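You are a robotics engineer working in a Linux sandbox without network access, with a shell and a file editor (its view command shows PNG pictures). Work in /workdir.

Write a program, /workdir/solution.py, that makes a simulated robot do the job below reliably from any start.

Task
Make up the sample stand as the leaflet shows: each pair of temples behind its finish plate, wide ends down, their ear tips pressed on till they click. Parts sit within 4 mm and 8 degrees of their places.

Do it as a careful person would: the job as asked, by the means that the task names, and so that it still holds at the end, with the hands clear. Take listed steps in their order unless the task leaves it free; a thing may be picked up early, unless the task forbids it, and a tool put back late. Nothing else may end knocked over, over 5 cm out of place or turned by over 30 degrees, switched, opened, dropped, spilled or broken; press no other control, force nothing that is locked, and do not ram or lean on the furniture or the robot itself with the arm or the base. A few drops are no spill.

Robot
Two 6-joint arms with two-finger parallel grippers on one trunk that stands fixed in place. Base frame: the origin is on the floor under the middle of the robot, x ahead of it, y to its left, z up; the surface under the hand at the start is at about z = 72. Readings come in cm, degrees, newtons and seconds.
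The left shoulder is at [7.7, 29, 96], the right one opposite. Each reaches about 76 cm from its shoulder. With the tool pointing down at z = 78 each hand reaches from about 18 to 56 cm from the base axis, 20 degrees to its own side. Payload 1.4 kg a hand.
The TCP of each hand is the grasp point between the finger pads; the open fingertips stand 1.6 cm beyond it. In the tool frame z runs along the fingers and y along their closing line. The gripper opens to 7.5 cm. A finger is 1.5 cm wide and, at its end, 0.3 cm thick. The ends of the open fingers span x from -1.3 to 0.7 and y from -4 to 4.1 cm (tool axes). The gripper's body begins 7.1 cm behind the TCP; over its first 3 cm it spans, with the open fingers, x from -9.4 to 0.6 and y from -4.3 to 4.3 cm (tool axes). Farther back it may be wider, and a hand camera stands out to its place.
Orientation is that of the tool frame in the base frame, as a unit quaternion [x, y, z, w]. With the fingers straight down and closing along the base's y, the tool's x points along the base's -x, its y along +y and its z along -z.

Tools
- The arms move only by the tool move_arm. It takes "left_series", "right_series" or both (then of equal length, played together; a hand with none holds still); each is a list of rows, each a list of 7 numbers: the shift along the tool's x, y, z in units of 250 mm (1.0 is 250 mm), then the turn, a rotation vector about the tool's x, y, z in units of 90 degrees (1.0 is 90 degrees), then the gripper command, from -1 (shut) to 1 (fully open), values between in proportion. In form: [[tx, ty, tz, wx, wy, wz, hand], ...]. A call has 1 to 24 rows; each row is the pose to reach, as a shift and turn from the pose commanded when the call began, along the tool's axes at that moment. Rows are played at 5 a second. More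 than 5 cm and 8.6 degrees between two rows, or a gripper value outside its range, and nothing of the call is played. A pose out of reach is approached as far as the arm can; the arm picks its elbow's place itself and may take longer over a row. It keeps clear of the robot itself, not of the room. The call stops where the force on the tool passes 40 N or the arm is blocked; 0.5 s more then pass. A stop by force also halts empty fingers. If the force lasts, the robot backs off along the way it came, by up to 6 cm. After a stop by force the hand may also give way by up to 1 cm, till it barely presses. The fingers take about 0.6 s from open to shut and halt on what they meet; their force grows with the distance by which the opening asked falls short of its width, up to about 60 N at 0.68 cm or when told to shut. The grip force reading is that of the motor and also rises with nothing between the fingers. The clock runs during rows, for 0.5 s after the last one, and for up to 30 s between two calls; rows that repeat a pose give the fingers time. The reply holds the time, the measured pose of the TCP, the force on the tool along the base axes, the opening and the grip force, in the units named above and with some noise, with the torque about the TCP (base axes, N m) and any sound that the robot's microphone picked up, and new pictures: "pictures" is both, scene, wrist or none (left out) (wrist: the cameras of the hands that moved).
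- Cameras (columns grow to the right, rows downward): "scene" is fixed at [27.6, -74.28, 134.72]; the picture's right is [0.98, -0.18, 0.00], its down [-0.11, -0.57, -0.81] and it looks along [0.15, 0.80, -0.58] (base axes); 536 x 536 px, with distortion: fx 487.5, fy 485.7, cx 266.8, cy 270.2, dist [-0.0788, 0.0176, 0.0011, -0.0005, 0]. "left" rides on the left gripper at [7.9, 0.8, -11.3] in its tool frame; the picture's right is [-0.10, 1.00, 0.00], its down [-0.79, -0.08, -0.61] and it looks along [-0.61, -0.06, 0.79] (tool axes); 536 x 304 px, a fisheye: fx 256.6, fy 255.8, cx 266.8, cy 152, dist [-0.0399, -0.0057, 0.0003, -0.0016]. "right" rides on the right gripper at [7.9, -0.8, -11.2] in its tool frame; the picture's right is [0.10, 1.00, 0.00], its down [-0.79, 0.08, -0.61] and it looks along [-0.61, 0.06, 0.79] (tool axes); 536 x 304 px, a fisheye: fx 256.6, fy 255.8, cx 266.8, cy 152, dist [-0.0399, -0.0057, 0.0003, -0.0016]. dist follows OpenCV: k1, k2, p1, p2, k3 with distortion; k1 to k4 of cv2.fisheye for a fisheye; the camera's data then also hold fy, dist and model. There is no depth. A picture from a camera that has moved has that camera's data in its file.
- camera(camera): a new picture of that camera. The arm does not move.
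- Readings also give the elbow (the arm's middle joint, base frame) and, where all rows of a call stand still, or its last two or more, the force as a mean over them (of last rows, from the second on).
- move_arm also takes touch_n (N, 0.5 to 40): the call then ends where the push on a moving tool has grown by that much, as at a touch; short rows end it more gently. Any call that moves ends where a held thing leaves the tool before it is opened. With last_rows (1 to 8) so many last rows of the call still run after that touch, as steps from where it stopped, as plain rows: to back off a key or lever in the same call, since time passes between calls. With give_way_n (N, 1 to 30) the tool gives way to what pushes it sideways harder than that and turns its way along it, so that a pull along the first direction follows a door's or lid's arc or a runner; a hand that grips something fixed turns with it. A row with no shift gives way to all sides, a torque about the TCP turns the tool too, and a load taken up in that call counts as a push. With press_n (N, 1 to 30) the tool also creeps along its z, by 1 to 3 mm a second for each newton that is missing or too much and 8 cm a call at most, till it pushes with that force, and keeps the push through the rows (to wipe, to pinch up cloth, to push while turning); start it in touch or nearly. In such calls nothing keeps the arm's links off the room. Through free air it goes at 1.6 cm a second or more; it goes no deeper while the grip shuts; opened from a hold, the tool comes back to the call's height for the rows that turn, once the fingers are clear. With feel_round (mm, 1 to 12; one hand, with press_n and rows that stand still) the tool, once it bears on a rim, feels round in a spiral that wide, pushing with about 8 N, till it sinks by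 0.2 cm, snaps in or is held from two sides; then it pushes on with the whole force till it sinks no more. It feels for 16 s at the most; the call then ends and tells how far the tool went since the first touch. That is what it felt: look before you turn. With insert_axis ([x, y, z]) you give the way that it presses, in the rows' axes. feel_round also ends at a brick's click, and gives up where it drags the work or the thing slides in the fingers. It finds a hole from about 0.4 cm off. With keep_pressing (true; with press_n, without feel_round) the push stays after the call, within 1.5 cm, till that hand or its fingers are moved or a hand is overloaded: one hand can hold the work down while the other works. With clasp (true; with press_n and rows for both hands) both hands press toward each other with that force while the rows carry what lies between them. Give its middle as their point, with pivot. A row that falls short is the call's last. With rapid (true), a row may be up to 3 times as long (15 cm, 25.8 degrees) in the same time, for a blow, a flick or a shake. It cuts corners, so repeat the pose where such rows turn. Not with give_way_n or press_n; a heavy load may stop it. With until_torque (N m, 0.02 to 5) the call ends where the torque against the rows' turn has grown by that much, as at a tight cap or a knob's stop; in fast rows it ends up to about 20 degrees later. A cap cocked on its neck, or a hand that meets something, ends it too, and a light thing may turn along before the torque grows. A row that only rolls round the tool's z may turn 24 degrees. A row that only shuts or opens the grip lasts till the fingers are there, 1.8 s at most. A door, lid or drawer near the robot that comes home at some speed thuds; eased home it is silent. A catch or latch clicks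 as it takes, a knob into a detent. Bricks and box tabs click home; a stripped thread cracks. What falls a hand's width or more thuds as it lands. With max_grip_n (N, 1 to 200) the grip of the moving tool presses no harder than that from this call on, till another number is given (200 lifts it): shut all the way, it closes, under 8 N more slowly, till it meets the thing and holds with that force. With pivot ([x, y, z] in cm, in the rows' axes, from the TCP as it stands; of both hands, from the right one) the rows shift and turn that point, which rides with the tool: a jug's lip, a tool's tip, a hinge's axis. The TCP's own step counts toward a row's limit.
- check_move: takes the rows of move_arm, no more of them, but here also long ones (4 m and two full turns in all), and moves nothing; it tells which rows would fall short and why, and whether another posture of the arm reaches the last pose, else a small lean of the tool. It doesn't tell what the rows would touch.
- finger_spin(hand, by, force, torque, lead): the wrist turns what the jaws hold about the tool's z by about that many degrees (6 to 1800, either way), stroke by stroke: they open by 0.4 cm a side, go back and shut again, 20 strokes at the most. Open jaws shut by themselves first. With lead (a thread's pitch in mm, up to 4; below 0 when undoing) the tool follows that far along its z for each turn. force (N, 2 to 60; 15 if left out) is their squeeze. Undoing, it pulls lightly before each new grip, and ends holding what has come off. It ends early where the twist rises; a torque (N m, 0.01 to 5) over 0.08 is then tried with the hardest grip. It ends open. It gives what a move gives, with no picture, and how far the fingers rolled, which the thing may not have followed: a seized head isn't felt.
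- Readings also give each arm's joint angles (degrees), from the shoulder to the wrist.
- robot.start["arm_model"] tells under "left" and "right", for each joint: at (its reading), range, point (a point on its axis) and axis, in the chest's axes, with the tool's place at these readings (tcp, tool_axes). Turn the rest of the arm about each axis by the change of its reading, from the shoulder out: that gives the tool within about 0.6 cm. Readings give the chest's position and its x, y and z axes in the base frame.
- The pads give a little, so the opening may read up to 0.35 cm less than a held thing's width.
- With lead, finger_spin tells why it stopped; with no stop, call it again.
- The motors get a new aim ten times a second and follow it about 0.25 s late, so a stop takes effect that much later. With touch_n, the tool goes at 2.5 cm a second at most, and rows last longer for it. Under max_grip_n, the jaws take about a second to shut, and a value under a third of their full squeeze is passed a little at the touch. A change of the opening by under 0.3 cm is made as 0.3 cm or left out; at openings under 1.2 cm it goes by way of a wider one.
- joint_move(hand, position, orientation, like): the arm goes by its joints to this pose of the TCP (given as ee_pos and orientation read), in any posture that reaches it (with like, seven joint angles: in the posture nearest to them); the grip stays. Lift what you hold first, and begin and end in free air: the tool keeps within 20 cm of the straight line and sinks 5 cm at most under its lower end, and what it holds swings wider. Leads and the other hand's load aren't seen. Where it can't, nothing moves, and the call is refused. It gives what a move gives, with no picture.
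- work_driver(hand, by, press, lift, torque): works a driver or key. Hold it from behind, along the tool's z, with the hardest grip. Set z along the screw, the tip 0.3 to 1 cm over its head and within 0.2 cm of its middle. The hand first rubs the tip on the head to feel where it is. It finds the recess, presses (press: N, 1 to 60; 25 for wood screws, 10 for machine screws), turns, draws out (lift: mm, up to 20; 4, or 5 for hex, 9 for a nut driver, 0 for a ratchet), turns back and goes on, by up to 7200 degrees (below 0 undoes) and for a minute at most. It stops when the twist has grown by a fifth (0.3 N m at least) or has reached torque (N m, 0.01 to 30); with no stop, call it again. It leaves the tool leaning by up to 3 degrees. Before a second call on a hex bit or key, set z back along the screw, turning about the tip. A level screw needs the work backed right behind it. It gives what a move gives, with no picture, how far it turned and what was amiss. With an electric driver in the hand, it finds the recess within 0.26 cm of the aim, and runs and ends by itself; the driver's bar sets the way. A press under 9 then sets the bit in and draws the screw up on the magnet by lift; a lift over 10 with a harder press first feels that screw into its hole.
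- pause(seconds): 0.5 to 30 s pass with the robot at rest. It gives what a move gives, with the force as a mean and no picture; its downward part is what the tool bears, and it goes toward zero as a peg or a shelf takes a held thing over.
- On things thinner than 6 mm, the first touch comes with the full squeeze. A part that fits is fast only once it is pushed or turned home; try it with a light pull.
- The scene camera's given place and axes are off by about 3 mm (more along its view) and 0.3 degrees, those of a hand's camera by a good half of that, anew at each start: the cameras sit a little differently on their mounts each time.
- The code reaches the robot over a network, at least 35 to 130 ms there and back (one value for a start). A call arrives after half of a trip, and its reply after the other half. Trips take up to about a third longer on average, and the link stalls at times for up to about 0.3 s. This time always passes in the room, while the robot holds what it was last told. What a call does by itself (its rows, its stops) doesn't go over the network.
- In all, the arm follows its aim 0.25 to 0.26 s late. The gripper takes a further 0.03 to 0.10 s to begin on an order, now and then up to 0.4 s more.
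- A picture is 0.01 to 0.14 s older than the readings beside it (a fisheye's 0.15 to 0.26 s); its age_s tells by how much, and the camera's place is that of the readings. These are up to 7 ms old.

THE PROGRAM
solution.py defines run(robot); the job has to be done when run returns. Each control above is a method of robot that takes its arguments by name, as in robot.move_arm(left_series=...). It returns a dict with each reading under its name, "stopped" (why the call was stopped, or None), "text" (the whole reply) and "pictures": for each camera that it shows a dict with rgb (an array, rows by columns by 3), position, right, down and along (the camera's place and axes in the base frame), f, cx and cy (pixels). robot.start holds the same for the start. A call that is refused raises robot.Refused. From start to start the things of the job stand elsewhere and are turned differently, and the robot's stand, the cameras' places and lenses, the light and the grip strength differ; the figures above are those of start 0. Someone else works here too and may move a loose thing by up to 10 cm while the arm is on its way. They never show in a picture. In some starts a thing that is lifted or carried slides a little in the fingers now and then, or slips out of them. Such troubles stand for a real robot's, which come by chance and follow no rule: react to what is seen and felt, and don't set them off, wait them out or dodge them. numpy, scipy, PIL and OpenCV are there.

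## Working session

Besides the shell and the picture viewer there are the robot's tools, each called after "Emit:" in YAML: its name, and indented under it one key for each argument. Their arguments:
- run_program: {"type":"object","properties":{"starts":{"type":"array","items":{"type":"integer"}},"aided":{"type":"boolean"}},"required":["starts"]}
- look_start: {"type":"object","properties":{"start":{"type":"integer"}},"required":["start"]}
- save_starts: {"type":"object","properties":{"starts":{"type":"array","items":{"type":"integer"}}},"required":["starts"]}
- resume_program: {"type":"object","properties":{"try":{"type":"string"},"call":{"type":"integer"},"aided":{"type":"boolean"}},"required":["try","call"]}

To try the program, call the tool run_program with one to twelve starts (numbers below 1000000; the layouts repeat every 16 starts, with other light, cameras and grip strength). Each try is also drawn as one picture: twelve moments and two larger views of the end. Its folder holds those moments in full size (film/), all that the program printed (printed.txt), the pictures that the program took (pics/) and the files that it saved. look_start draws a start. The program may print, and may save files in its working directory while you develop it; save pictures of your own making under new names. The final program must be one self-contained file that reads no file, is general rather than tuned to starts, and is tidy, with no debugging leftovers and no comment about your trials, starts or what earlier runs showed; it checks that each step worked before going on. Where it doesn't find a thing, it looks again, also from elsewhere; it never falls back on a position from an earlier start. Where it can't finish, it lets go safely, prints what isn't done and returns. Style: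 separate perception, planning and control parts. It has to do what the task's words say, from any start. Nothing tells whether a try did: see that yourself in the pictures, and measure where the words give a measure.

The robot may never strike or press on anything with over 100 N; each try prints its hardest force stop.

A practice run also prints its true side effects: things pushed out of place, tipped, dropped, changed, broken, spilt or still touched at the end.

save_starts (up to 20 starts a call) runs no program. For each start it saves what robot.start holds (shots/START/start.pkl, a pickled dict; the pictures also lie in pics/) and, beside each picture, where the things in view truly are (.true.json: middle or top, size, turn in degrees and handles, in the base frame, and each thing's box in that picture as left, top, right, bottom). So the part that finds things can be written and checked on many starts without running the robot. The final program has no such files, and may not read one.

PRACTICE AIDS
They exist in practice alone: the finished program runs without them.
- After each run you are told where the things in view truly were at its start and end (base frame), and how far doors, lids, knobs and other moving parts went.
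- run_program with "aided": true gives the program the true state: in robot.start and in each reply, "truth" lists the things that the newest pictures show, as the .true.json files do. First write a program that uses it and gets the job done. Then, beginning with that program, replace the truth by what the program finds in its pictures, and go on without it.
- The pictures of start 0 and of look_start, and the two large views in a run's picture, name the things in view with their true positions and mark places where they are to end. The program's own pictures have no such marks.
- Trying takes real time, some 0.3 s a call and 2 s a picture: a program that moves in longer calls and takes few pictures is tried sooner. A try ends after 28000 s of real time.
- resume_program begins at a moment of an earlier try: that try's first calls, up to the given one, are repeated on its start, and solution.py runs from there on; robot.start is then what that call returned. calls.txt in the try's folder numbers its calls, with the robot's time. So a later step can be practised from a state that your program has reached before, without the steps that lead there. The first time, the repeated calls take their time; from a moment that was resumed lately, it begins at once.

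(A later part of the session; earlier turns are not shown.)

Emit:
run_program:
  starts: [80,81,85,86,87,88,89,90,91,92,93,95]
  aided: true

```text
start 80: the program ran to its end; ended at 929 s after 674 calls; force stops 0; side effects: none; picture: runs/032_start80/film.png
truly, at the start (base frame, cm): sample stand middle [53.5, 2.6, 73.9], turned -85.0 degrees; gold finish plate middle [60.9, -21.5, 74.8], turned -84.0 degrees; gold temple middle [45.3, 30.0, 78.4], turned -67.0 degrees; gold temple middle [42.9, 25.5, 78.4], turned -67.0 degrees; nickel finish plate middle [56.9, -21.9, 74.8], turned -84.0 degrees; nickel temple middle [40.7, 31.5, 78.4], turned -67.0 degrees; nickel temple middle [47.8, 24.1, 78.4], turned -67.0 degrees; copper finish plate middle [61.4, -26.9, 74.8], turned -84.0 degrees; copper temple middle [44.1, 22.5, 78.4], turned -67.0 degrees; copper temple middle [44.1, 32.9, 78.4], turned -67.0 degrees; black finish plate middle [57.5, -27.3, 74.8], turned -84.0 degrees; black temple middle [46.6, 27.1, 78.4], turned -67.0 degrees; black temple middle [42.0, 28.6, 78.4], turned -67.0 degrees; brown ear tip middle [35.4, -23.6, 76.0], turned -56.0 degrees; brown ear tip middle [40.5, -24.0, 76.0], turned -56.0 degrees; blue ear tip middle [36.9, -18.7, 76.0], turned -56.0 degrees
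truly, at the end (base frame, cm): sample stand middle [53.5, 2.6, 73.9], turned -85.0 degrees; gold finish plate middle [60.9, -21.5, 74.8], turned -84.0 degrees; gold temple middle [55.0, 15.2, 79.2], turned -84.0 degrees; gold temple middle [55.3, 12.0, 79.2], turned -84.0 degrees; nickel finish plate middle [56.9, -21.9, 74.8], turned -84.0 degrees; nickel temple middle [56.1, 4.9, 79.2], turned -85.0 degrees; nickel temple middle [55.4, 8.0, 79.2], turned -85.0 degrees; copper finish plate middle [61.4, -26.9, 74.8], turned -84.0 degrees; copper temple middle [44.1, 22.5, 78.4], turned -67.0 degrees; copper temple middle [44.1, 32.9, 78.4], turned -67.0 degrees; black finish plate middle [57.5, -27.3, 74.8], turned -84.0 degrees; black temple middle [46.6, 27.0, 78.4], turned -67.0 degrees; black temple middle [41.8, 28.4, 78.4], turned -66.0 degrees; brown ear tip middle [35.4, -23.6, 76.0], turned -56.0 degrees; brown ear tip middle [40.5, -24.0, 76.0], turned -56.0 degrees; blue ear tip middle [36.9, -18.7, 76.0], turned -56.0 degrees
Giving up: too many attempts failed
Not done: gold plate, nickel plate, copper temple, copper temple, copper plate, black temple, black temple, black plate, blue ear tip, green ear tip, red ear tip, brown ear tip, brown ear tip, red ear tip, green ear tip, blue ear tip

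start 81: the program ran to its end; ended at 1629 s after 1102 calls; force stops 0; side effects: none; picture: runs/032_start81/film.png
truly, at the start (base frame, cm): sample stand middle [48.6, 8.2, 73.9], turned -96.0 degrees; gold finish plate middle [54.0, -13.1, 74.8], turned -56.0 degrees; gold temple middle [46.7, 34.1, 78.4], turned -77.0 degrees; gold temple middle [43.5, 30.1, 78.4], turned -77.0 degrees; nickel finish plate middle [50.7, -15.4, 74.8], turned -56.0 degrees; nickel temple middle [42.4, 36.5, 78.4], turned -77.0 degrees; nickel temple middle [48.1, 27.9, 78.4], turned -77.0 degrees; copper finish plate middle [57.0, -17.6, 74.8], turned -56.0 degrees; copper temple middle [44.2, 27.0, 78.4], turned -77.0 degrees; copper temple middle [46.0, 37.3, 78.4], turned -77.0 degrees; black finish plate middle [53.7, -19.8, 74.8], turned -56.0 degrees; black temple middle [47.4, 31.0, 78.4], turned -77.0 degrees; black temple middle [43.1, 33.3, 78.4], turned -77.0 degrees; brown ear tip middle [32.8, -12.7, 76.0], turned -97.0 degrees; brown ear tip middle [36.4, -16.3, 76.0], turned -97.0 degrees; blue ear tip middle [37.1, -10.0, 76.0], turned -97.0 degrees
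truly, at the end (base frame, cm): sample stand middle [48.7, 8.2, 73.9], turned -96.0 degrees; gold finish plate middle [47.1, 19.3, 75.6], turned -94.0 degrees; gold temple middle [52.7, 20.3, 79.2], turned -96.0 degrees; gold temple middle [51.9, 17.2, 79.2], turned -96.0 degrees; nickel finish plate middle [46.4, 12.1, 75.6], turned -96.0 degrees; nickel temple middle [52.0, 13.1, 79.2], turned -96.0 degrees; nickel temple middle [51.5, 10.0, 79.2], turned -96.0 degrees; copper finish plate middle [45.7, 4.9, 75.6], turned -95.0 degrees; copper temple middle [51.0, 6.0, 79.2], turned -96.0 degrees; copper temple middle [51.0, 2.8, 79.2], turned -96.0 degrees; black finish plate middle [45.1, -2.3, 75.6], turned -95.0 degrees; black temple middle [50.6, -1.2, 79.2], turned -96.0 degrees; black temple middle [49.8, -4.3, 79.2], turned -96.0 degrees; brown ear tip middle [52.9, 20.3, 84.4], turned -96.0 degrees; brown ear tip middle [51.6, 17.2, 84.4], turned -96.0 degrees; blue ear tip middle [52.2, 13.1, 84.4], turned -95.0 degrees
Giving up: too many attempts failed
Not done:

start 85: the program ran to its end; ended at 2271 s after 1448 calls; force stops 0; side effects: none; picture: runs/032_start85/film.png
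truly, at the start (base frame, cm): sample stand middle [64.0, 3.4, 73.9], turned -85.0 degrees; gold finish plate middle [69.2, -20.5, 74.8], turned -115.0 degrees; gold temple middle [50.4, 22.3, 78.4], turned -75.0 degrees; gold temple middle [47.4, 18.1, 78.4], turned -75.0 degrees; nickel finish plate middle [65.6, -18.8, 74.8], turned -115.0 degrees; nickel temple middle [46.0, 24.4, 78.4], turned -75.0 degrees; nickel temple middle [52.1, 16.1, 78.4], turned -75.0 degrees; copper finish plate middle [66.9, -25.3, 74.8], turned -115.0 degrees; copper temple middle [48.2, 15.1, 78.4], turned -75.0 degrees; copper temple middle [49.5, 25.4, 78.4], turned -75.0 degrees; black finish plate middle [63.3, -23.6, 74.8], turned -115.0 degrees; black temple middle [51.2, 19.2, 78.4], turned -75.0 degrees; black temple middle [46.9, 21.3, 78.4], turned -75.0 degrees; brown ear tip middle [42.6, -16.8, 76.0], turned -98.0 degrees; brown ear tip middle [46.1, -20.5, 76.0], turned -98.0 degrees; blue ear tip middle [47.0, -14.2, 76.0], turned -98.0 degrees
truly, at the end (base frame, cm): sample stand middle [64.0, 3.4, 73.9], turned -85.0 degrees; gold finish plate middle [60.4, 13.9, 75.6], turned -84.0 degrees; gold temple middle [65.4, 16.0, 79.2], turned -79.0 degrees; gold temple middle [65.7, 12.8, 79.2], turned -78.0 degrees; nickel finish plate middle [61.0, 6.8, 75.6], turned -85.0 degrees; nickel temple middle [66.3, 5.6, 79.2], turned -79.0 degrees; nickel temple middle [66.0, 8.8, 79.2], turned -79.0 degrees; copper finish plate middle [61.7, -0.4, 75.6], turned -85.0 degrees; copper temple middle [66.9, -1.5, 79.2], turned -88.0 degrees; copper temple middle [66.8, 1.7, 79.2], turned -90.0 degrees; black finish plate middle [62.4, -7.6, 75.6], turned -85.0 degrees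; black temple middle [67.4, -5.5, 79.2], turned -92.0 degrees; black temple middle [73.2, -11.9, 72.2], turned 104.0 degrees; brown ear tip middle [65.3, 16.0, 84.4], turned -79.0 degrees; brown ear tip middle [65.7, 12.8, 84.4], turned -78.0 degrees; blue ear tip middle [66.0, 8.8, 84.4], turned -79.0 degrees

start 86: the program ran to its end; ended at 887 s after 564 calls; force stops 0; side effects: none; picture: runs/032_start86/film.png
truly, at the start (base frame, cm): sample stand middle [41.4, 1.5, 73.9], turned 163.0 degrees; gold finish plate middle [53.1, -15.8, 74.8], turned -90.0 degrees; gold temple middle [51.1, 25.8, 78.4], turned -94.0 degrees; gold temple middle [46.9, 22.8, 78.4], turned -94.0 degrees; nickel finish plate middle [49.1, -15.8, 74.8], turned -90.0 degrees; nickel temple middle [47.7, 29.2, 78.4], turned -94.0 degrees; nickel temple middle [50.7, 19.4, 78.4], turned -94.0 degrees; copper finish plate middle [53.1, -21.2, 74.8], turned -90.0 degrees; copper temple middle [46.7, 19.6, 78.4], turned -94.0 degrees; copper temple middle [51.3, 29.0, 78.4], turned -94.0 degrees; black finish plate middle [49.1, -21.2, 74.8], turned -90.0 degrees; black temple middle [50.9, 22.6, 78.4], turned -94.0 degrees; black temple middle [47.5, 26.0, 78.4], turned -94.0 degrees; brown ear tip middle [35.3, -16.1, 76.0], turned -78.0 degrees; brown ear tip middle [39.9, -18.4, 76.0], turned -78.0 degrees; blue ear tip middle [38.5, -12.2, 76.0], turned -78.0 degrees
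truly, at the end (base frame, cm): sample stand middle [41.4, 1.5, 73.9], turned 163.0 degrees; gold finish plate middle [53.1, -15.8, 74.8], turned -90.0 degrees; gold temple middle [49.5, -3.6, 79.2], turned -16.0 degrees; gold temple middle [52.6, -4.5, 79.2], turned -18.0 degrees; nickel finish plate middle [49.1, -15.8, 74.8], turned -90.0 degrees; nickel temple middle [45.7, -2.3, 79.2], turned 163.0 degrees; nickel temple middle [42.6, -1.5, 79.2], turned 164.0 degrees; copper finish plate middle [53.1, -21.2, 74.8], turned -90.0 degrees; copper temple middle [35.7, 0.5, 79.2], turned 163.0 degrees; copper temple middle [38.7, -0.5, 79.2], turned 163.0 degrees; black finish plate middle [49.1, -21.2, 74.8], turned -90.0 degrees; black temple middle [28.7, 2.4, 79.2], turned 163.0 degrees; black temple middle [31.8, 1.5, 79.2], turned 163.0 degrees; brown ear tip middle [35.3, -16.1, 76.0], turned -78.0 degrees; brown ear tip middle [39.8, -18.4, 76.0], turned -78.0 degrees; blue ear tip middle [38.5, -12.2, 76.0], turned -78.0 degrees
Giving up: too many attempts failed
Not done: gold plate, nickel plate, copper plate, black plate, blue ear tip, green ear tip, red ear tip, brown ear tip, brown ear tip, red ear tip, green ear tip, blue ear tip

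start 87: the program ran to its end; ended at 2031 s after 1375 calls; force stops 0; side effects: none; picture: runs/032_start87/film.png
truly, at the start (base frame, cm): sample stand middle [61.1, 1.8, 73.9], turned -89.0 degrees; gold finish plate middle [63.3, -20.2, 74.8], turned -73.0 degrees; gold temple middle [43.8, 28.3, 78.4], turned -93.0 degrees; nickel finish plate middle [59.5, -21.4, 74.8], turned -73.0 degrees; nickel temple middle [40.3, 31.6, 78.4], turned -93.0 degrees; nickel temple middle [43.5, 21.9, 78.4], turned -93.0 degrees; copper finish plate middle [64.8, -25.4, 74.8], turned -73.0 degrees; copper temple middle [39.5, 22.1, 78.4], turned -93.0 degrees; copper temple middle [44.0, 31.5, 78.4], turned -93.0 degrees; black finish plate middle [61.0, -26.6, 74.8], turned -73.0 degrees; black temple middle [43.6, 25.1, 78.4], turned -93.0 degrees; black temple middle [40.2, 28.4, 78.4], turned -93.0 degrees; brown ear tip middle [47.6, -11.0, 76.0], turned -95.0 degrees; brown ear tip middle [51.3, -14.5, 76.0], turned -95.0 degrees; blue ear tip middle [51.9, -8.1, 76.0], turned -95.0 degrees; blue ear tip middle [47.0, -17.3, 76.0], turned -95.0 degrees
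truly, at the end (base frame, cm): sample stand middle [61.2, 1.8, 73.9], turned -89.0 degrees; gold finish plate middle [58.4, 12.6, 75.6], turned -89.0 degrees; gold temple middle [63.5, 14.3, 79.2], turned -88.0 degrees; gold temple middle [63.8, 11.1, 79.2], turned -88.0 degrees; nickel finish plate middle [58.6, 5.5, 75.6], turned -89.0 degrees; nickel temple middle [63.7, 3.8, 79.2], turned -89.0 degrees; nickel temple middle [63.8, 7.1, 79.2], turned -86.0 degrees; copper finish plate middle [58.6, -1.8, 75.6], turned -89.0 degrees; copper temple middle [63.8, -0.1, 79.2], turned -96.0 degrees; copper temple middle [63.8, -3.3, 79.2], turned -95.0 degrees; black finish plate middle [58.6, -9.0, 75.6], turned -89.0 degrees; black temple middle [64.0, -7.3, 79.2], turned -92.0 degrees; black temple middle [63.8, -10.5, 79.2], turned -89.0 degrees; brown ear tip middle [63.4, 14.3, 84.4], turned -88.0 degrees; brown ear tip middle [63.9, 11.1, 84.4], turned -88.0 degrees; blue ear tip middle [63.9, 7.1, 84.4], turned -86.0 degrees

start 88: the program ran to its end; ended at 2267 s after 1446 calls; force stops 0; side effects: none; picture: runs/032_start88/film.png
truly, at the start (base frame, cm): sample stand middle [63.2, -2.8, 73.9], turned -85.0 degrees; gold finish plate middle [66.8, -26.3, 74.8], turned -71.0 degrees; gold temple middle [51.5, 22.8, 78.4], turned -86.0 degrees; gold temple middle [47.7, 19.4, 78.4], turned -86.0 degrees; nickel finish plate middle [63.1, -27.7, 74.8], turned -71.0 degrees; nickel temple middle [47.7, 25.8, 78.4], turned -86.0 degrees; nickel temple middle [51.9, 16.4, 78.4], turned -86.0 degrees; copper finish plate middle [68.6, -31.4, 74.8], turned -71.0 degrees; copper temple middle [47.9, 16.2, 78.4], turned -86.0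 degrees; copper temple middle [51.3, 26.0, 78.4], turned -86.0 degrees; black finish plate middle [64.9, -32.8, 74.8], turned -71.0 degrees; black temple middle [51.7, 19.6, 78.4], turned -86.0 degrees; black temple middle [47.9, 22.6, 78.4], turned -86.0 degrees; brown ear tip middle [45.4, -17.1, 76.0], turned -67.0 degrees; brown ear tip middle [50.4, -18.5, 76.0], turned -67.0 degrees; blue ear tip middle [47.9, -12.6, 76.0], turned -67.0 degrees
truly, at the end (base frame, cm): sample stand middle [63.2, -2.8, 73.9], turned -85.0 degrees; gold finish plate middle [59.6, 7.7, 75.6], turned -85.0 degrees; gold temple middle [64.6, 9.8, 79.2], turned -81.0 degrees; gold temple middle [64.9, 6.6, 79.2], turned -79.0 degrees; nickel finish plate middle [60.3, 0.6, 75.6], turned -85.0 degrees; nickel temple middle [65.6, -0.6, 79.2], turned -78.0 degrees; nickel temple middle [65.3, 2.6, 79.2], turned -79.0 degrees; copper finish plate middle [60.9, -6.6, 75.6], turned -85.0 degrees; copper temple middle [74.4, -7.6, 74.0], turned -88.0 degrees; copper temple middle [74.9, -7.8, 74.0], turned 125.0 degrees; black finish plate middle [61.6, -13.8, 75.6], turned -85.0 degrees; black temple middle [75.1, -11.4, 73.9], turned 106.0 degrees; black temple middle [66.9, -14.9, 79.2], turned -88.0 degrees; brown ear tip middle [64.5, 9.8, 84.4], turned -81.0 degrees; brown ear tip middle [64.8, 6.6, 84.4], turned -79.0 degrees; blue ear tip middle [65.6, -0.6, 84.4], turned -78.0 degrees

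start 89: the program ran to its end; ended at 1863 s after 1185 calls; force stops 0; side effects: none; picture: runs/032_start89/film.png
truly, at the start (base frame, cm): sample stand middle [51.6, 12.2, 73.9], turned 52.0 degrees; gold finish plate middle [64.5, -9.6, 74.8], turned -77.0 degrees; gold temple middle [59.8, 37.8, 78.4], turned -104.0 degrees; gold temple middle [55.1, 35.6, 78.4], turned -104.0 degrees; nickel finish plate middle [60.6, -10.5, 74.8], turned -77.0 degrees; nickel temple middle [57.0, 41.7, 78.4], turned -104.0 degrees; nickel temple middle [58.2, 31.5, 78.4], turned -104.0 degrees; copper finish plate middle [65.7, -14.9, 74.8], turned -77.0 degrees; copper temple middle [54.4, 32.5, 78.4], turned -104.0 degrees; copper temple middle [60.5, 40.9, 78.4], turned -104.0 degrees; black finish plate middle [61.8, -15.8, 74.8], turned -77.0 degrees; black temple middle [59.0, 34.6, 78.4], turned -104.0 degrees; black temple middle [56.2, 38.6, 78.4], turned -104.0 degrees; brown ear tip middle [44.9, -10.5, 76.0], turned -103.0 degrees; brown ear tip middle [48.1, -14.5, 76.0], turned -103.0 degrees; blue ear tip middle [49.5, -8.3, 76.0], turned -103.0 degrees
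truly, at the end (base frame, cm): sample stand middle [51.4, 12.8, 73.9], turned -70.0 degrees; gold finish plate middle [45.3, 22.2, 75.6], turned -71.0 degrees; gold temple middle [49.5, 25.3, 79.2], turned -70.0 degrees; gold temple middle [50.8, 22.4, 79.2], turned -70.0 degrees; nickel finish plate middle [47.7, 15.4, 75.6], turned -71.0 degrees; nickel temple middle [53.3, 15.6, 79.2], turned -70.0 degrees; nickel temple middle [52.2, 18.6, 79.2], turned -70.0 degrees; copper finish plate middle [50.2, 8.5, 75.6], turned -70.0 degrees; copper temple middle [54.6, 11.8, 79.2], turned -70.0 degrees; black finish plate middle [52.6, 1.7, 75.6], turned -70.0 degrees; black temple middle [57.9, 2.0, 79.2], turned -70.0 degrees; brown ear tip middle [49.4, 25.3, 84.4], turned -70.0 degrees; brown ear tip middle [51.0, 22.5, 84.4], turned -70.0 degrees; blue ear tip middle [52.3, 18.7, 84.4], turned -70.0 degrees; blue ear tip middle [53.3, 15.6, 84.4], turned -70.0 degrees; green ear tip middle [54.6, 11.8, 84.4], turned -70.0 degrees

start 90: the program ran to its end; ended at 1787 s after 1210 calls; force stops 0; side effects: none; picture: runs/032_start90/film.png
truly, at the start (base frame, cm): sample stand middle [48.1, 7.1, 73.9], turned -47.0 degrees; gold finish plate middle [58.1, -13.7, 74.8], turned -88.0 degrees; gold temple middle [51.4, 34.1, 78.4], turned -106.0 degrees; gold temple middle [46.7, 32.1, 78.4], turned -106.0 degrees; nickel finish plate middle [54.1, -13.9, 74.8], turned -88.0 degrees; nickel temple middle [48.8, 38.2, 78.4], turned -106.0 degrees; nickel temple middle [49.7, 28.0, 78.4], turned -106.0 degrees; copper finish plate middle [58.2, -19.1, 74.8], turned -88.0 degrees; copper temple middle [45.8, 29.1, 78.4], turned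 -106.0 degrees; copper temple middle [52.3, 37.2, 78.4], turned -106.0 degrees; black finish plate middle [54.2, -19.3, 74.8], turned -88.0 degrees; black temple middle [50.5, 31.0, 78.4], turned -106.0 degrees; black temple middle [47.9, 35.1, 78.4], turned -106.0 degrees; brown ear tip middle [39.1, -15.5, 76.0], turned -118.0 degrees; brown ear tip middle [41.2, -20.2, 76.0], turned -118.0 degrees; blue ear tip middle [44.2, -14.6, 76.0], turned -118.0 degrees
truly, at the end (base frame, cm): sample stand middle [48.1, 7.1, 73.9], turned -47.0 degrees; gold finish plate middle [38.8, 13.3, 75.6], turned -48.0 degrees; gold temple middle [41.5, 17.9, 79.2], turned -47.0 degrees; gold temple middle [43.6, 15.6, 79.2], turned -47.0 degrees; nickel finish plate middle [43.7, 8.0, 75.6], turned -47.0 degrees; nickel temple middle [46.4, 12.6, 79.2], turned -47.0 degrees; nickel temple middle [48.7, 10.4, 79.2], turned -47.0 degrees; copper finish plate middle [48.6, 2.7, 75.6], turned -47.0 degrees; copper temple middle [51.2, 7.3, 79.2], turned -47.0 degrees; copper temple middle [53.4, 5.0, 79.2], turned 133.0 degrees; black finish plate middle [53.6, -2.6, 75.6], turned -47.0 degrees; black temple middle [58.3, -0.3, 79.2], turned 133.0 degrees; black temple middle [56.4, 2.2, 79.2], turned 133.0 degrees; brown ear tip middle [41.4, 17.8, 84.4], turned -47.0 degrees; brown ear tip middle [43.6, 15.5, 84.4], turned -47.0 degrees; blue ear tip middle [46.3, 12.6, 84.4], turned -47.0 degrees

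start 91: the program ran to its end; ended at 1812 s after 1139 calls; force stops 0; side effects: none; picture: runs/032_start91/film.png
truly, at the start (base frame, cm): sample stand middle [43.9, -3.6, 73.9], turned -83.0 degrees; gold finish plate middle [48.1, -26.6, 74.8], turned -92.0 degrees; gold temple middle [40.4, 24.3, 78.4], turned -101.0 degrees; gold temple middle [35.9, 21.9, 78.4], turned -101.0 degrees; nickel finish plate middle [44.1, -26.5, 74.8], turned -92.0 degrees; nickel temple middle [37.5, 28.1, 78.4], turned -101.0 degrees; nickel temple middle [39.2, 18.0, 78.4], turned -101.0 degrees; copper finish plate middle [47.9, -32.0, 74.8], turned -92.0 degrees; copper temple middle [35.3, 18.7, 78.4], turned -101.0 degrees; copper temple middle [41.0, 27.4, 78.4], turned -101.0 degrees; black finish plate middle [43.9, -31.9, 74.8], turned -92.0 degrees; black temple middle [39.8, 21.1, 78.4], turned -101.0 degrees; black temple middle [36.9, 25.0, 78.4], turned -101.0 degrees; brown ear tip middle [25.8, -18.4, 76.0], turned -61.0 degrees; brown ear tip middle [30.8, -19.2, 76.0], turned -61.0 degrees; blue ear tip middle [27.7, -13.6, 76.0], turned -61.0 degrees
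truly, at the end (base frame, cm): sample stand middle [43.9, -3.6, 73.9], turned -83.0 degrees; gold finish plate middle [40.1, 6.8, 75.6], turned -84.0 degrees; gold temple middle [44.9, 9.0, 79.2], turned -83.0 degrees; gold temple middle [45.6, 5.8, 79.2], turned -83.0 degrees; nickel finish plate middle [40.9, -0.4, 75.6], turned -84.0 degrees; nickel temple middle [46.0, 1.8, 79.2], turned -83.0 degrees; nickel temple middle [46.4, -1.3, 79.2], turned -83.0 degrees; copper finish plate middle [41.8, -7.5, 75.6], turned -84.0 degrees; copper temple middle [46.6, -5.3, 79.2], turned -83.0 degrees; copper temple middle [47.0, -8.5, 79.2], turned -83.0 degrees; black finish plate middle [42.6, -14.7, 75.6], turned -84.0 degrees; black temple middle [47.9, -15.7, 79.2], turned -83.0 degrees; black temple middle [47.5, -12.5, 79.2], turned -83.0 degrees; brown ear tip middle [45.7, 5.9, 84.4], turned -83.0 degrees; brown ear tip middle [44.8, 8.9, 84.4], turned -83.0 degrees; blue ear tip middle [46.2, 1.8, 84.4], turned -83.0 degrees

start 92: the program ran to its end; ended at 2111 s after 1385 calls; force stops 0; side effects: none; picture: runs/032_start92/film.png
truly, at the start (base frame, cm): sample stand middle [53.0, 3.5, 73.9], turned -85.0 degrees; gold finish plate middle [61.3, -20.7, 74.8], turned -90.0 degrees; gold temple middle [41.9, 26.7, 78.4], turned -96.0 degrees; gold temple middle [37.6, 24.0, 78.4], turned -96.0 degrees; nickel finish plate middle [57.3, -20.7, 74.8], turned -90.0 degrees; nickel temple middle [38.6, 30.3, 78.4], turned -96.0 degrees; nickel temple middle [41.2, 20.3, 78.4], turned -96.0 degrees; copper finish plate middle [61.3, -26.1, 74.8], turned -90.0 degrees; copper temple middle [37.2, 20.8, 78.4], turned -96.0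 degrees; copper temple middle [42.3, 29.9, 78.4], turned -96.0 degrees; black finish plate middle [57.3, -26.1, 74.8], turned -90.0 degrees; black temple middle [41.6, 23.5, 78.4], turned -96.0 degrees; black temple middle [38.3, 27.1, 78.4], turned -96.0 degrees; brown ear tip middle [44.1, -21.9, 76.0], turned -86.0 degrees; brown ear tip middle [48.3, -24.8, 76.0], turned -86.0 degrees; blue ear tip middle [47.8, -18.5, 76.0], turned -86.0 degrees
truly, at the end (base frame, cm): sample stand middle [53.0, 3.5, 73.9], turned -85.0 degrees; gold finish plate middle [49.4, 14.1, 75.6], turned -86.0 degrees; gold temple middle [54.6, 12.9, 79.2], turned -85.0 degrees; gold temple middle [54.3, 16.1, 79.2], turned -85.0 degrees; nickel finish plate middle [50.0, 6.9, 75.6], turned -86.0 degrees; nickel temple middle [55.0, 8.9, 79.2], turned -85.0 degrees; nickel temple middle [55.3, 5.7, 79.2], turned -86.0 degrees; copper finish plate middle [50.7, -0.3, 75.6], turned -85.0 degrees; copper temple middle [55.6, 1.7, 79.2], turned -86.0 degrees; copper temple middle [55.9, -1.4, 79.2], turned -85.0 degrees; black finish plate middle [51.3, -7.5, 75.6], turned -85.0 degrees; black temple middle [56.5, -5.4, 79.2], turned -87.0 degrees; black temple middle [56.8, -8.6, 79.2], turned -86.0 degrees; brown ear tip middle [54.2, 16.1, 84.4], turned -85.0 degrees; brown ear tip middle [54.6, 12.9, 84.4], turned -85.0 degrees; blue ear tip middle [55.2, 5.7, 84.4], turned -86.0 degrees

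start 93: the program ran to its end; ended at 2182 s after 1391 calls; force stops 0; side effects: none; picture: runs/032_start93/film.png
truly, at the start (base frame, cm): sample stand middle [54.7, 11.6, 73.9], turned -107.0 degrees; gold finish plate middle [63.9, -10.0, 74.8], turned -98.0 degrees; gold temple middle [55.9, 37.0, 78.4], turned -91.0 degrees; gold temple middle [51.9, 33.9, 78.4], turned -91.0 degrees; nickel finish plate middle [59.9, -9.5, 74.8], turned -98.0 degrees; nickel temple middle [52.4, 40.3, 78.4], turned -91.0 degrees; nickel temple middle [55.8, 30.6, 78.4], turned -91.0 degrees; copper finish plate middle [63.2, -15.4, 74.8], turned -98.0 degrees; copper temple middle [51.8, 30.7, 78.4], turned -91.0 degrees; copper temple middle [56.0, 40.2, 78.4], turned -91.0 degrees; black finish plate middle [59.2, -14.8, 74.8], turned -98.0 degrees; black temple middle [55.9, 33.8, 78.4], turned -91.0 degrees; black temple middle [52.3, 37.1, 78.4], turned -91.0 degrees; brown ear tip middle [47.5, -13.2, 76.0], turned -97.0 degrees; brown ear tip middle [51.1, -16.8, 76.0], turned -97.0 degrees; blue ear tip middle [51.9, -10.4, 76.0], turned -97.0 degrees
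truly, at the end (base frame, cm): sample stand middle [54.7, 11.6, 73.9], turned -107.0 degrees; gold finish plate middle [55.3, 22.7, 75.6], turned -107.0 degrees; gold temple middle [60.6, 22.8, 79.2], turned -103.0 degrees; gold temple middle [59.7, 19.7, 79.2], turned -103.0 degrees; nickel finish plate middle [53.2, 15.9, 75.6], turned -106.0 degrees; nickel temple middle [57.6, 12.8, 79.2], turned -109.0 degrees; nickel temple middle [58.8, 15.8, 79.2], turned -105.0 degrees; copper finish plate middle [51.2, 9.0, 75.6], turned -107.0 degrees; copper temple middle [56.5, 9.0, 79.2], turned -110.0 degrees; black finish plate middle [49.1, 2.1, 75.6], turned -107.0 degrees; black temple middle [53.8, -1.1, 79.2], turned -107.0 degrees; brown ear tip middle [60.5, 22.8, 84.4], turned -103.0 degrees; brown ear tip middle [59.6, 19.7, 84.4], turned -103.0 degrees; blue ear tip middle [58.9, 15.8, 84.4], turned -105.0 degrees; blue ear tip middle [57.5, 12.8, 84.4], turned -109.0 degrees; green ear tip middle [56.4, 9.0, 84.4], turned -110.0 degrees

start 95: the program ran to its end; ended at 536 s after 311 calls; force stops 0; side effects: none; picture: runs/032_start95/film.png
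truly, at the start (base frame, cm): sample stand middle [63.7, 2.1, 73.9], turned -93.0 degrees; gold finish plate middle [62.7, -20.1, 74.8], turned -102.0 degrees; gold temple middle [55.1, 29.2, 78.4], turned -83.0 degrees; gold temple middle [51.6, 25.5, 78.4], turned -83.0 degrees; nickel finish plate middle [58.8, -19.2, 74.8], turned -102.0 degrees; nickel temple middle [51.1, 31.9, 78.4], turned -83.0 degrees; nickel temple middle [55.9, 22.8, 78.4], turned -83.0 degrees; copper finish plate middle [61.6, -25.3, 74.8], turned -102.0 degrees; copper temple middle [52.0, 22.3, 78.4], turned -83.0 degrees; copper temple middle [54.8, 32.3, 78.4], turned -83.0 degrees; black finish plate middle [57.7, -24.5, 74.8], turned -102.0 degrees; black temple middle [55.5, 26.0, 78.4], turned -83.0 degrees; black temple middle [51.5, 28.7, 78.4], turned -83.0 degrees; brown ear tip middle [42.3, -18.8, 76.0], turned -95.0 degrees; brown ear tip middle [46.0, -22.4, 76.0], turned -95.0 degrees; blue ear tip middle [46.6, -16.0, 76.0], turned -95.0 degrees
truly, at the end (base frame, cm): sample stand middle [63.7, 2.1, 73.9], turned -93.0 degrees; gold finish plate middle [62.7, -20.1, 74.8], turned -102.0 degrees; gold temple middle [55.1, 29.2, 78.4], turned -83.0 degrees; gold temple middle [51.6, 25.5, 78.4], turned -83.0 degrees; nickel finish plate middle [58.8, -19.2, 74.8], turned -102.0 degrees; nickel temple middle [51.1, 31.9, 78.4], turned -83.0 degrees; nickel temple middle [55.9, 22.8, 78.4], turned -83.0 degrees; copper finish plate middle [61.6, -25.3, 74.8], turned -102.0 degrees; copper temple middle [52.0, 22.3, 78.4], turned -83.0 degrees; copper temple middle [54.8, 32.3, 78.4], turned -83.0 degrees; black finish plate middle [57.7, -24.5, 74.8], turned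 -102.0 degrees; black temple middle [55.5, 26.0, 78.4], turned -83.0 degrees; black temple middle [51.5, 28.7, 78.4], turned -83.0 degrees; brown ear tip middle [42.3, -18.8, 76.0], turned -95.0 degrees; brown ear tip middle [46.0, -22.4, 76.0], turned -95.0 degrees; blue ear tip middle [46.6, -16.0, 76.0], turned -95.0 degrees
Giving up: too many attempts failed
Not done: gold temple, gold temple, gold plate, nickel temple, nickel temple, nickel plate, copper temple, copper temple, copper plate, black temple, black temple, black plate, blue ear tip, green ear tip, red ear tip, brown ear tip, brown ear tip, red ear tip, green ear tip, blue ear tip
```

```bash
cd /workdir; cat src/60_job.py; cat sh.sh; cat dev/dbg.py
```

```text
# ======================================================================================
# The job
# ======================================================================================

STEPS = [(TEMPLE, FINISHES[:2]), (TEMPLE, FINISHES[2:]), (TIP, FINISHES[:2]), (TIP, FINISHES[2:]), (PLATE, FINISHES)]
# Points of the table to look at in turn, each with the hand of its side.
OVERVIEWS = [(50, 8), (50, -6), (46, 28), (46, -22), (62, 2), (60, -22), (34, -18), (58, 30), (36, 22), (62, -4), (40, 2)]
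ATTEMPTS = 14
REVIEWS = 8


class Job:
    def __init__(self, robot):
        self.robot, self.world = robot, World()
        self.hands = {side: Hand(robot, self.world, side) for side in SIDES}
        for side, hand in self.hands.items():
            hand.other = self.hands[OTHER[side]]
        self.calibrated = set()
        self.seen_by = {fixture: set() for fixture in self.world.fixtures}
        self.random = np.random.default_rng(0)

    @property
    def linked(self):
        """Whether both hands have seen the same thing, so that each knows where the other's finds lie."""
        return any(len(self.seen_by[fixture]) == 2 for fixture in self.world.fixtures[:-1])

    @property
    def laden(self):
        return next((hand for hand in self.hands.values() if hand.load), None)

    def view(self, side, target, distance, swing=0):
        """A picture of a point from above; None if the hand can't get there."""
        hand = self.hands[side]
        joints = viewpoint(Room(self.world, side, alone=True), target, distance, swing)
        if joints is None:
            return None
        if not hand.load and hand.arm.opening < 7.5:
            hand.arm.set_opening(7.5)
        hand.travel(joints)
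        picture = hand.picture()
        if side not in self.calibrated:
            self.world.calibrate_mount(picture)
            self.calibrated.add(side)
        if self.linked:
            self.world.track(picture, widths=(22, 8, 3))
        return picture

    def survey(self):
        """Finds the stand, the racks and the leaflet, from ever other places."""
        world = self.world
        for lap, (x, y) in itertools.product(range(3), OVERVIEWS):
            if self.linked and all(fixture.found for fixture in world.fixtures[:-1 if lap else None]):
                return
            side, linked = "left" if y > 0 else "right", self.linked
            aside = self.random.uniform(-4, 4, 2) * lap
            picture = self.view(side, np.r_[aside + (x, y), TABLE], 40 - 2 * lap, self.random.uniform(-15, 15) * lap)
            for fixture in world.fixtures if picture else ():
                if not (fixture.found and linked) and locate(world, picture, fixture):
                    self.seen_by[fixture].add(side)
        raise Trouble("not found: " + ", ".join(str(fixture) for fixture in world.fixtures if not fixture.found))

    def inspect(self, rack):
        """Looks at a rack from close by, till its parts' colours are clear."""
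        side = min(SIDES, key=lambda side: np.linalg.norm(shoulder(side) - rack.world[:3, 3]))
        for farther, swing in itertools.product((0, 5), (0, 25, -25)):
            picture = self.view(side, rack.world[:3, 3] + 3 * Z, 20 + 0.8 * rack.kind.length + farther, swing)
            if picture and name_colours(self.world, picture, rack):
                return
        rack.found = False
        raise Trouble(f"the parts in the {rack} can't be made out")

    def get_bearings(self):
        world = self.world
        self.survey()
        for rack in world.racks.values():
            if not rack.known:
                self.inspect(rack)
                rack.known = True
        if not world.stand.known:
            for side in SIDES:
                self.view(side, world.stand.world[:3, 3] + 3 * Z, 25)
            world.stand.known = True

    def recover(self):
        """Gets both hands clear after a step that failed, and drops what may have been learnt wrongly."""
        world = self.world
        lost = not all(fixture.found for fixture in world.fixtures[:-1])
        for hand in self.hands.values():
            hand.back_off(12 if lost else 4)
            hand.arm.anchor()
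            world.belief.doubt(hand.tool, [0.4] * 6)
            if hand.load:
                hand.load.local = inverse(hand.grasp.tool)
                world.belief.forget(hand.load, [0.06] * 3 + [0.7] * 3)
        for part in world.parts:
            if part.seat:
                world.stand_in(part, part.seat)

    def persist(self, action):
        """Does something, and tries again from clear of the work where it fails."""
        for attempt in range(ATTEMPTS):
            try:
                if attempt:
                    self.recover()
                self.get_bearings()
                return action(attempt)
            except (Trouble, self.robot.Refused) as trouble:
                print("Trying again:", trouble)
                for fixture in getattr(trouble, "fixtures", ()):
                    fixture.found = False
        raise Trouble("too many attempts failed")

    def face_stand(self, attempt):
        """Turns the empty stand on the spot, if its front could not be reached later on."""
        for _ in range(3):
            way = not plates_reachable(self.world) and stand_turn(self.world)
            if not way:
                return
            self.hands[way[0]].slide_stand(*way[1:])
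            self.get_bearings()

    def put_down(self, hand, seat):
        """Puts a held part into its seat, or on its way there; with no seat, into any free one."""
        way = destination(self.world, hand.load, hand.grasp, seat)
        if not way:
            raise Trouble(f"the {hand.load} can't be put down as it is held")
        Fitting(hand, *way).run()

    def fill(self, seat, attempt):
        """Brings the right part into a seat. A part that keeps failing to go in is gripped anew."""
        world = self.world
        if self.laden and attempt % 5 == 4:
            self.put_down(self.laden, None)
        for _ in range(4):
            hand = self.laden
            if not hand and world.part_in(seat):
                return
            if not hand:
                picks = picks_for(world, seat)
                if not picks:
                    raise Trouble(f"no {seat.colour} {seat.kind.name} can be brought to its place")
                _, part, grasp = min(picks, key=lambda pick: pick[0] + 0.5 * attempt * self.random.random())
                hand = self.hands[grasp.side]
                hand.pick(part, grasp)
            self.put_down(hand, seat)
        raise Trouble(f"the {seat.colour} {seat.kind.name} does not get to its place")

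    def seats_for(self, kind, finishes):
        """The seats of one step, those farthest from the rack first."""
        world = self.world
        if kind is TIP:
            seats = [tip_seat(world.part_in(seat)) for seat in self.seats_for(TEMPLE, finishes)]
        else:
            seats = [seat for seat in world.seats if seat.kind is kind and seat.colour in finishes]
        return sorted(seats, key=lambda seat: -np.linalg.norm((seat.world - world.racks[kind].world)[:2, 3]))

    def look_over(self, seat):
        """Looks at the parts around a seat of the stand with both hands' cameras. Gives the best support for each."""
        world, stand = self.world, self.world.stand.world
        points = apply(seat.world, np.outer(np.linspace(2, 13, 8), Z))
        rival, parts, support = points[0] + 20 * stand[:3, 1], world.expect_changes_at(seat), {}
        for hand in self.hands.values():
            hand.vantages.clear()
            if hand.watch_from(hand.vantage_on(points, [part for part in parts if part.stack[-1].seat is seat], rival, stand[:3, 0])):
                for part, found in world.track(hand.picture(), parts).items():
                    support[part] = max(support.get(part, 0), found.mean)
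        return support

    def review(self, seat, attempt):
        """Looks at a finished temple, and straightens it if it leans too far in its slot. Tells whether it stood well."""
        tip = self.world.part_in(tip_seat(self.world.part_in(seat)))
        self.look_over(seat)
        options = abs(sway(tip)) > SWAY_LIMIT and cages_for(self.world, tip)
        if options:
            _, cage = min(options, key=lambda option: option[0] + 0.5 * attempt * self.random.random())
            self.hands[cage.side].straighten(tip, cage)
        return not options

    def make_up(self):
        for hand in self.hands.values():
            hand.arm.anchor()
        self.persist(self.face_stand)
        for kind, finishes in STEPS:
            for seat in self.seats_for(kind, finishes):
                self.persist(functools.partial(self.fill, seat))
        for _ in range(REVIEWS):
            if all([self.persist(functools.partial(self.review, seat)) for seat in self.seats_for(TEMPLE, FINISHES)]):
                return

    def not_done(self):
        """The seats that are still empty."""
        world = self.world
        seats = [seat for seat in world.seats if seat.colour]
        seats += [tip_seat(part) for part in world.parts if part.kind is TEMPLE]
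        return [seat for seat in seats if not world.part_in(seat)]

    def withdraw(self):
        """Puts away what a hand still holds, and gets both hands clear of the work."""
        with contextlib.suppress(Trouble):
            self.persist(lambda attempt: self.laden and self.put_down(self.laden, None))
        for hand in sorted(self.hands.values(), key=lambda hand: not hand.load):
            with contextlib.suppress(Trouble, self.robot.Refused):
                if hand.load:
                    hand.set_aside()
                hand.back_off(4)
                hand.travel(PARK[hand.side])


def run(robot):
    job = Job(robot)
    try:
        job.make_up()
    except Trouble as trouble:
        print("Giving up:", trouble)
        print("Not done:", ", ".join(f"{seat.colour} {seat.kind.name}" for seat in job.not_done()))
    job.withdraw()
#!/bin/bash
# sh.sh RUN PATTERN AFTER [BEFORE]: compact dev.txt
grep -m1 -B${4:-0} -A$3 "$2" runs/$1*/dev.txt | cut -c1-220 | sed -E 's/ (sta|tem|ear|pla) [0-9]+,[0-9]+\/[0-9]+//g; s/\| mv \[[^]]*\]//'
import pickle,time,os,traceback
np.set_printoptions(precision=2,suppress=True,linewidth=200)
REPLAY=globals().get('REPLAY')
import builtins
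DEV=None
def print(*a,**k):
    if a and str(a[0]).startswith(('Giving','Not done')): builtins.print(*a)
    builtins.print(*a,file=DEV,flush=True)
def read_log(path):
    out=[]
    with open(path,'rb') as f:
        while True:
            try: out.append(pickle.load(f))
            except EOFError: return out
class Rec:
    def __init__(s,robot):
        s.f=open(REPLAY[0],'rb') if REPLAY else None;s.out=open('log.pkl','wb')
        s._r=robot;s.start=pickle.load(s.f)['r'] if s.f else robot.start;s.Refused=robot.Refused;s.n=0;s.last=s.start;s.clock=0
        pickle.dump(dict(r=s.start,call='start',kw={}),s.out)
    def __getattr__(s,name):
        def f(**kw):
            s.n+=1
            if s.f and s.n<=REPLAY[1]:
                e=pickle.load(s.f)
                while e['call']=='event': e=pickle.load(s.f)
                assert e['call']==name,(s.n,name,e['call']);r=e['r']
                if name=='move_arm':
                    k=list(kw)[0]
                    if k not in e['kw'] or np.shape(kw[k])!=np.shape(e['kw'][k]) or np.abs(np.array(kw[k])-e['kw'][k]).max()>.02: print('REPLAY DIFFERS',s.n)
                if s.n==REPLAY[1]: print('LIVE')
            else: r=getattr(s._r,name)(**kw)
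            pickle.dump(dict(call=name,kw=kw,r=r),s.out);s.out.flush();s.last=r;s.clock=r.get('clock',s.clock)
            if r.get('heard'): print('   heard',r['heard'],'call',s.n)
            return r
        return f
def overlay(W,pic,frames,z=2):
    im=cv2.resize(pic.rgb,None,fx=z,fy=z,interpolation=cv2.INTER_CUBIC);cam=W.cameras[pic.name];scr=W.screens(pic.name)
    for f in frames:
        v=W.belief.visible_edges(pic,cam,f,scr)
        if not len(v['kind']): continue
        sh,w=edge_candidates(pic,v['pixels'],v['normals'],v['half'],v['kind'],f.colour,np.full(len(v['kind']),2.5));s=(w*np.exp(-.5*(sh/.8)**2)).max(1)
        for p,w,k in zip(v['pixels'],s,v['kind']): cv2.circle(im,tuple(((p+.5)*z*16-8).astype(int)),26 if k==END else 11,(0,255,0) if w>.2 else (255,0,255),-1,cv2.LINE_AA,4)
    return im[::-1,::-1] if pic.fisheye else im
def true_of(r,part,W):
    if not isinstance(part,Part): return ''
    c=apply(part.world,[0,0,part.kind.length/2]);T=[t for t in r.get('truth',[]) if part.colour in t['name'] and part.kind.name in t['name']]
    if not T: return ''
    S=[t for t in r['truth'] if t['name']=='sample stand']
    if S: c=c+np.array(S[0]['centre'])-W.stand.world[:3,3]-1.9*Z
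    t=min(T,key=lambda t:np.linalg.norm(c-t['centre']))
    return 'T-e %s tilt %s(%.0f) z %s'%((10*(np.array(t['centre'])-c)@W.stand.world[:3,:3]).round(1),t['tilt'],np.degrees(np.arccos(min(1,part.world[2,2]))),t['foot_top_z'][0])
REC=None
def wrap(cls,name,before=None,after=None):
    old=getattr(cls,name) if cls else globals()[name]
    def new(*a,**k):
        if before: before(*a,**k)
        r=old(*a,**k)
        if after: after(r,*a,**k)
        return r
    setattr(cls,name,new) if cls else globals().__setitem__(name,new)
def say(*a): print('[%d %.0fs]'%(REC.n,REC.clock),*a)
_track=World.track;_fit=World.fit
def fit(W,pic,frames,*a,**k):
    W.last=(list(frames),_fit(W,pic,frames,*a,**k));return W.last[1]
def track(W,pic,subjects=(),widths=(22,5)):
    T0=W.tools[pic.name].world
    try: return _track(W,pic,subjects,widths)
    finally:
        fr,sup=W.last;s=subjects[0] if subjects else None
        print('  %d %s'%(REC.n,pic.name[0]),' '.join('%s %d,%d/%d'%(f.name[:3],100*sup[f].mean,100*sup[f].weakest,sup[f].count) for f in W.fixtures if f in sup),'| mv',(10*(W.tools[pic.name].world-T0)[:3,3]).round(1),
              ' '.join('%d/%d'%(100*sup[f].mean,sup[f].count) if f in sup else '-' for f in subjects[:3]),true_of(REC.last,s,W) if s else '')
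        cv2.imwrite('o%04d.jpg'%REC.n,overlay(W,pic,fr)[...,::-1],[cv2.IMWRITE_JPEG_QUALITY,88])
World.fit=fit;World.track=track
wrap(None,'locate',after=lambda r,W,pic,f:say('locate',pic.name,f,r,np.r_[f.world[:2,3],heading(f.world)] if r else ''))
wrap(None,'colour_agreement',after=lambda r,W,pic,f:None)
wrap(Job,'inspect',after=lambda r,J,f:say('inspected',f,np.r_[f.world[:2,3],heading(f.world)],' '.join(p.colour for p in J.world.contents(f))))
wrap(Hand,'pick',lambda h,p,g:say('PICK',p,g),lambda r,h,p,g:say('picked w %.2f'%h.tool.opening,'off',p.local[:3,3]-inverse(g.tool)[:3,3],turn_of(p.local@g.tool)))
wrap(Fitting,'run',lambda f:say('PLACE',f.part,f.seat.fixture,f.seat.local[:3,3],f.seat.colour),lambda r,f:say('placed',turn_of((f.seat.frame if f.temple else f.part).local),'cpu %.0f'%time.process_time()))
wrap(Fitting,'hover',after=lambda r,f,o:print('   hover',o,'foot',f.foot))
wrap(Fitting,'dip',after=lambda r,f:print('   dip',r,'foot',f.foot))
wrap(Fitting,'push_home',after=lambda r,f:print('   home foot',f.foot))
wrap(Hand,'watch_from',after=lambda r,h,*s:r or say('NO VANTAGE',h.side))
wrap(Arm,'press',lambda a,p,F:say('press',np.abs(np.array(F)).max(0)))
def truth_tip(W,temple):
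    T=REC.last.get('truth',[]);S=[t for t in T if t['name']=='sample stand']
    if not S: return ''
    R=about(2,S[0]['yaw']);out=[]
    for t in T:
        p=(np.array(t['centre'])-S[0]['centre'])@R-temple.seat.local[:3,3]*(1,1,0)
        if abs(p[0])<1.2 and abs(p[1])<2: out.append('%s %s/%s'%(t['name'].split()[-1],(10*p[:2]).round(1),t['tilt'])+'y%d'%((t['yaw']-S[0]['yaw']+90)%180-90))
    return ' '.join(out)
wrap(Job,'look_over',after=lambda r,J,s:say('LEAN',J.world.part_in(s),np.array([10*sway(J.world.part_in(tip_seat(J.world.part_in(s))))]),truth_tip(J.world,J.world.part_in(s))))
CUR=[]
def _b(h,t,g): CUR[:]=[t];say('STRAIGHTEN',t,g.side,g.yaw,g.pitch,'roll %.0f'%np.degrees(np.arcsin(g.tool[2,1])))
def _a(r,h,t,g): CUR.clear();say('left',turn_of(t.parent.local),truth_tip(h.world,t.parent))
wrap(Hand,'straighten',_b,_a)
wrap(Arm,'set_opening',after=lambda r,a,o,*k:CUR and say('   jaws %.2f'%o,'w',REC.last[a.side+'_grip_width'],'off %.2f'%apply(inverse(a.tool.world),apply(upright_place(CUR[0]),(0,0,4.5)))[1],truth_tip(a.world,CUR[0].parent)))
DEPTH=[0]
def event(cls,name):
    old=getattr(cls,name) if cls else globals()[name]
    def enc(x):
        if isinstance(x,Frame): return ('F',x.index.start//6)
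        if isinstance(x,Seat): return ('S',x.kind.name,x.frame.index.start//6,x.local[:3,3],x.depth,x.colour)
        if isinstance(x,(Picture,dict)): return ('P',)
        if isinstance(x,World): return ('W',)
        if isinstance(x,Belief): return ('B',)
        if isinstance(x,(tuple,list)): return ('L',[enc(y) for y in x])
        return ('V',x)
    def new(*a,**k):
        if not DEPTH[0] and WORLD:
            W=WORLD[0];pickle.dump(dict(call='event',cls=cls and cls.__name__,name=name,a=[enc(x) for x in a],k=k,n=REC.n,known=[f.known for f in W.fixtures],
                arms={h:(t.joints,t.opening) for h,t in W.tools.items()}),REC.out)
        DEPTH[0]+=1
        try: return old(*a,**k)
        finally: DEPTH[0]-=1
    setattr(cls,name,new) if cls else globals().__setitem__(name,new)
WORLD=[]
wrap(Job,'__init__',after=lambda r,J,robot:WORLD.append(J.world))
for n in ('receive','track','fit','calibrate_mount','loosen','take_into','settle_into','rest_on','stand_in','expect_changes_at'): event(World,n)
for n in ('doubt','doubt_about','reparent','forget'): event(Belief,n)
for n in ('locate','name_colours'): event(None,n)
_pr=plates_reachable
def plates_reachable(W):
    DEPTH[0]+=1
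    r=_pr(W);DEPTH[0]-=1;say('plates reachable',r,round(heading(W.stand.world)));return r
wrap(Hand,'slide_stand',lambda h,g,p:say('SLIDE STAND',h.side,g[:3,3],heading(p[0]),heading(p[-1])))
#MODE
_run=run
def run(robot):
    global REC,DEV
    DEV=open('dev.txt','w');REC=Rec(robot)
    try: _run(REC)
    except Exception: traceback.print_exc(file=__import__('sys').stdout);raise
    finally: say('END cpu %.0f'%time.process_time())
```

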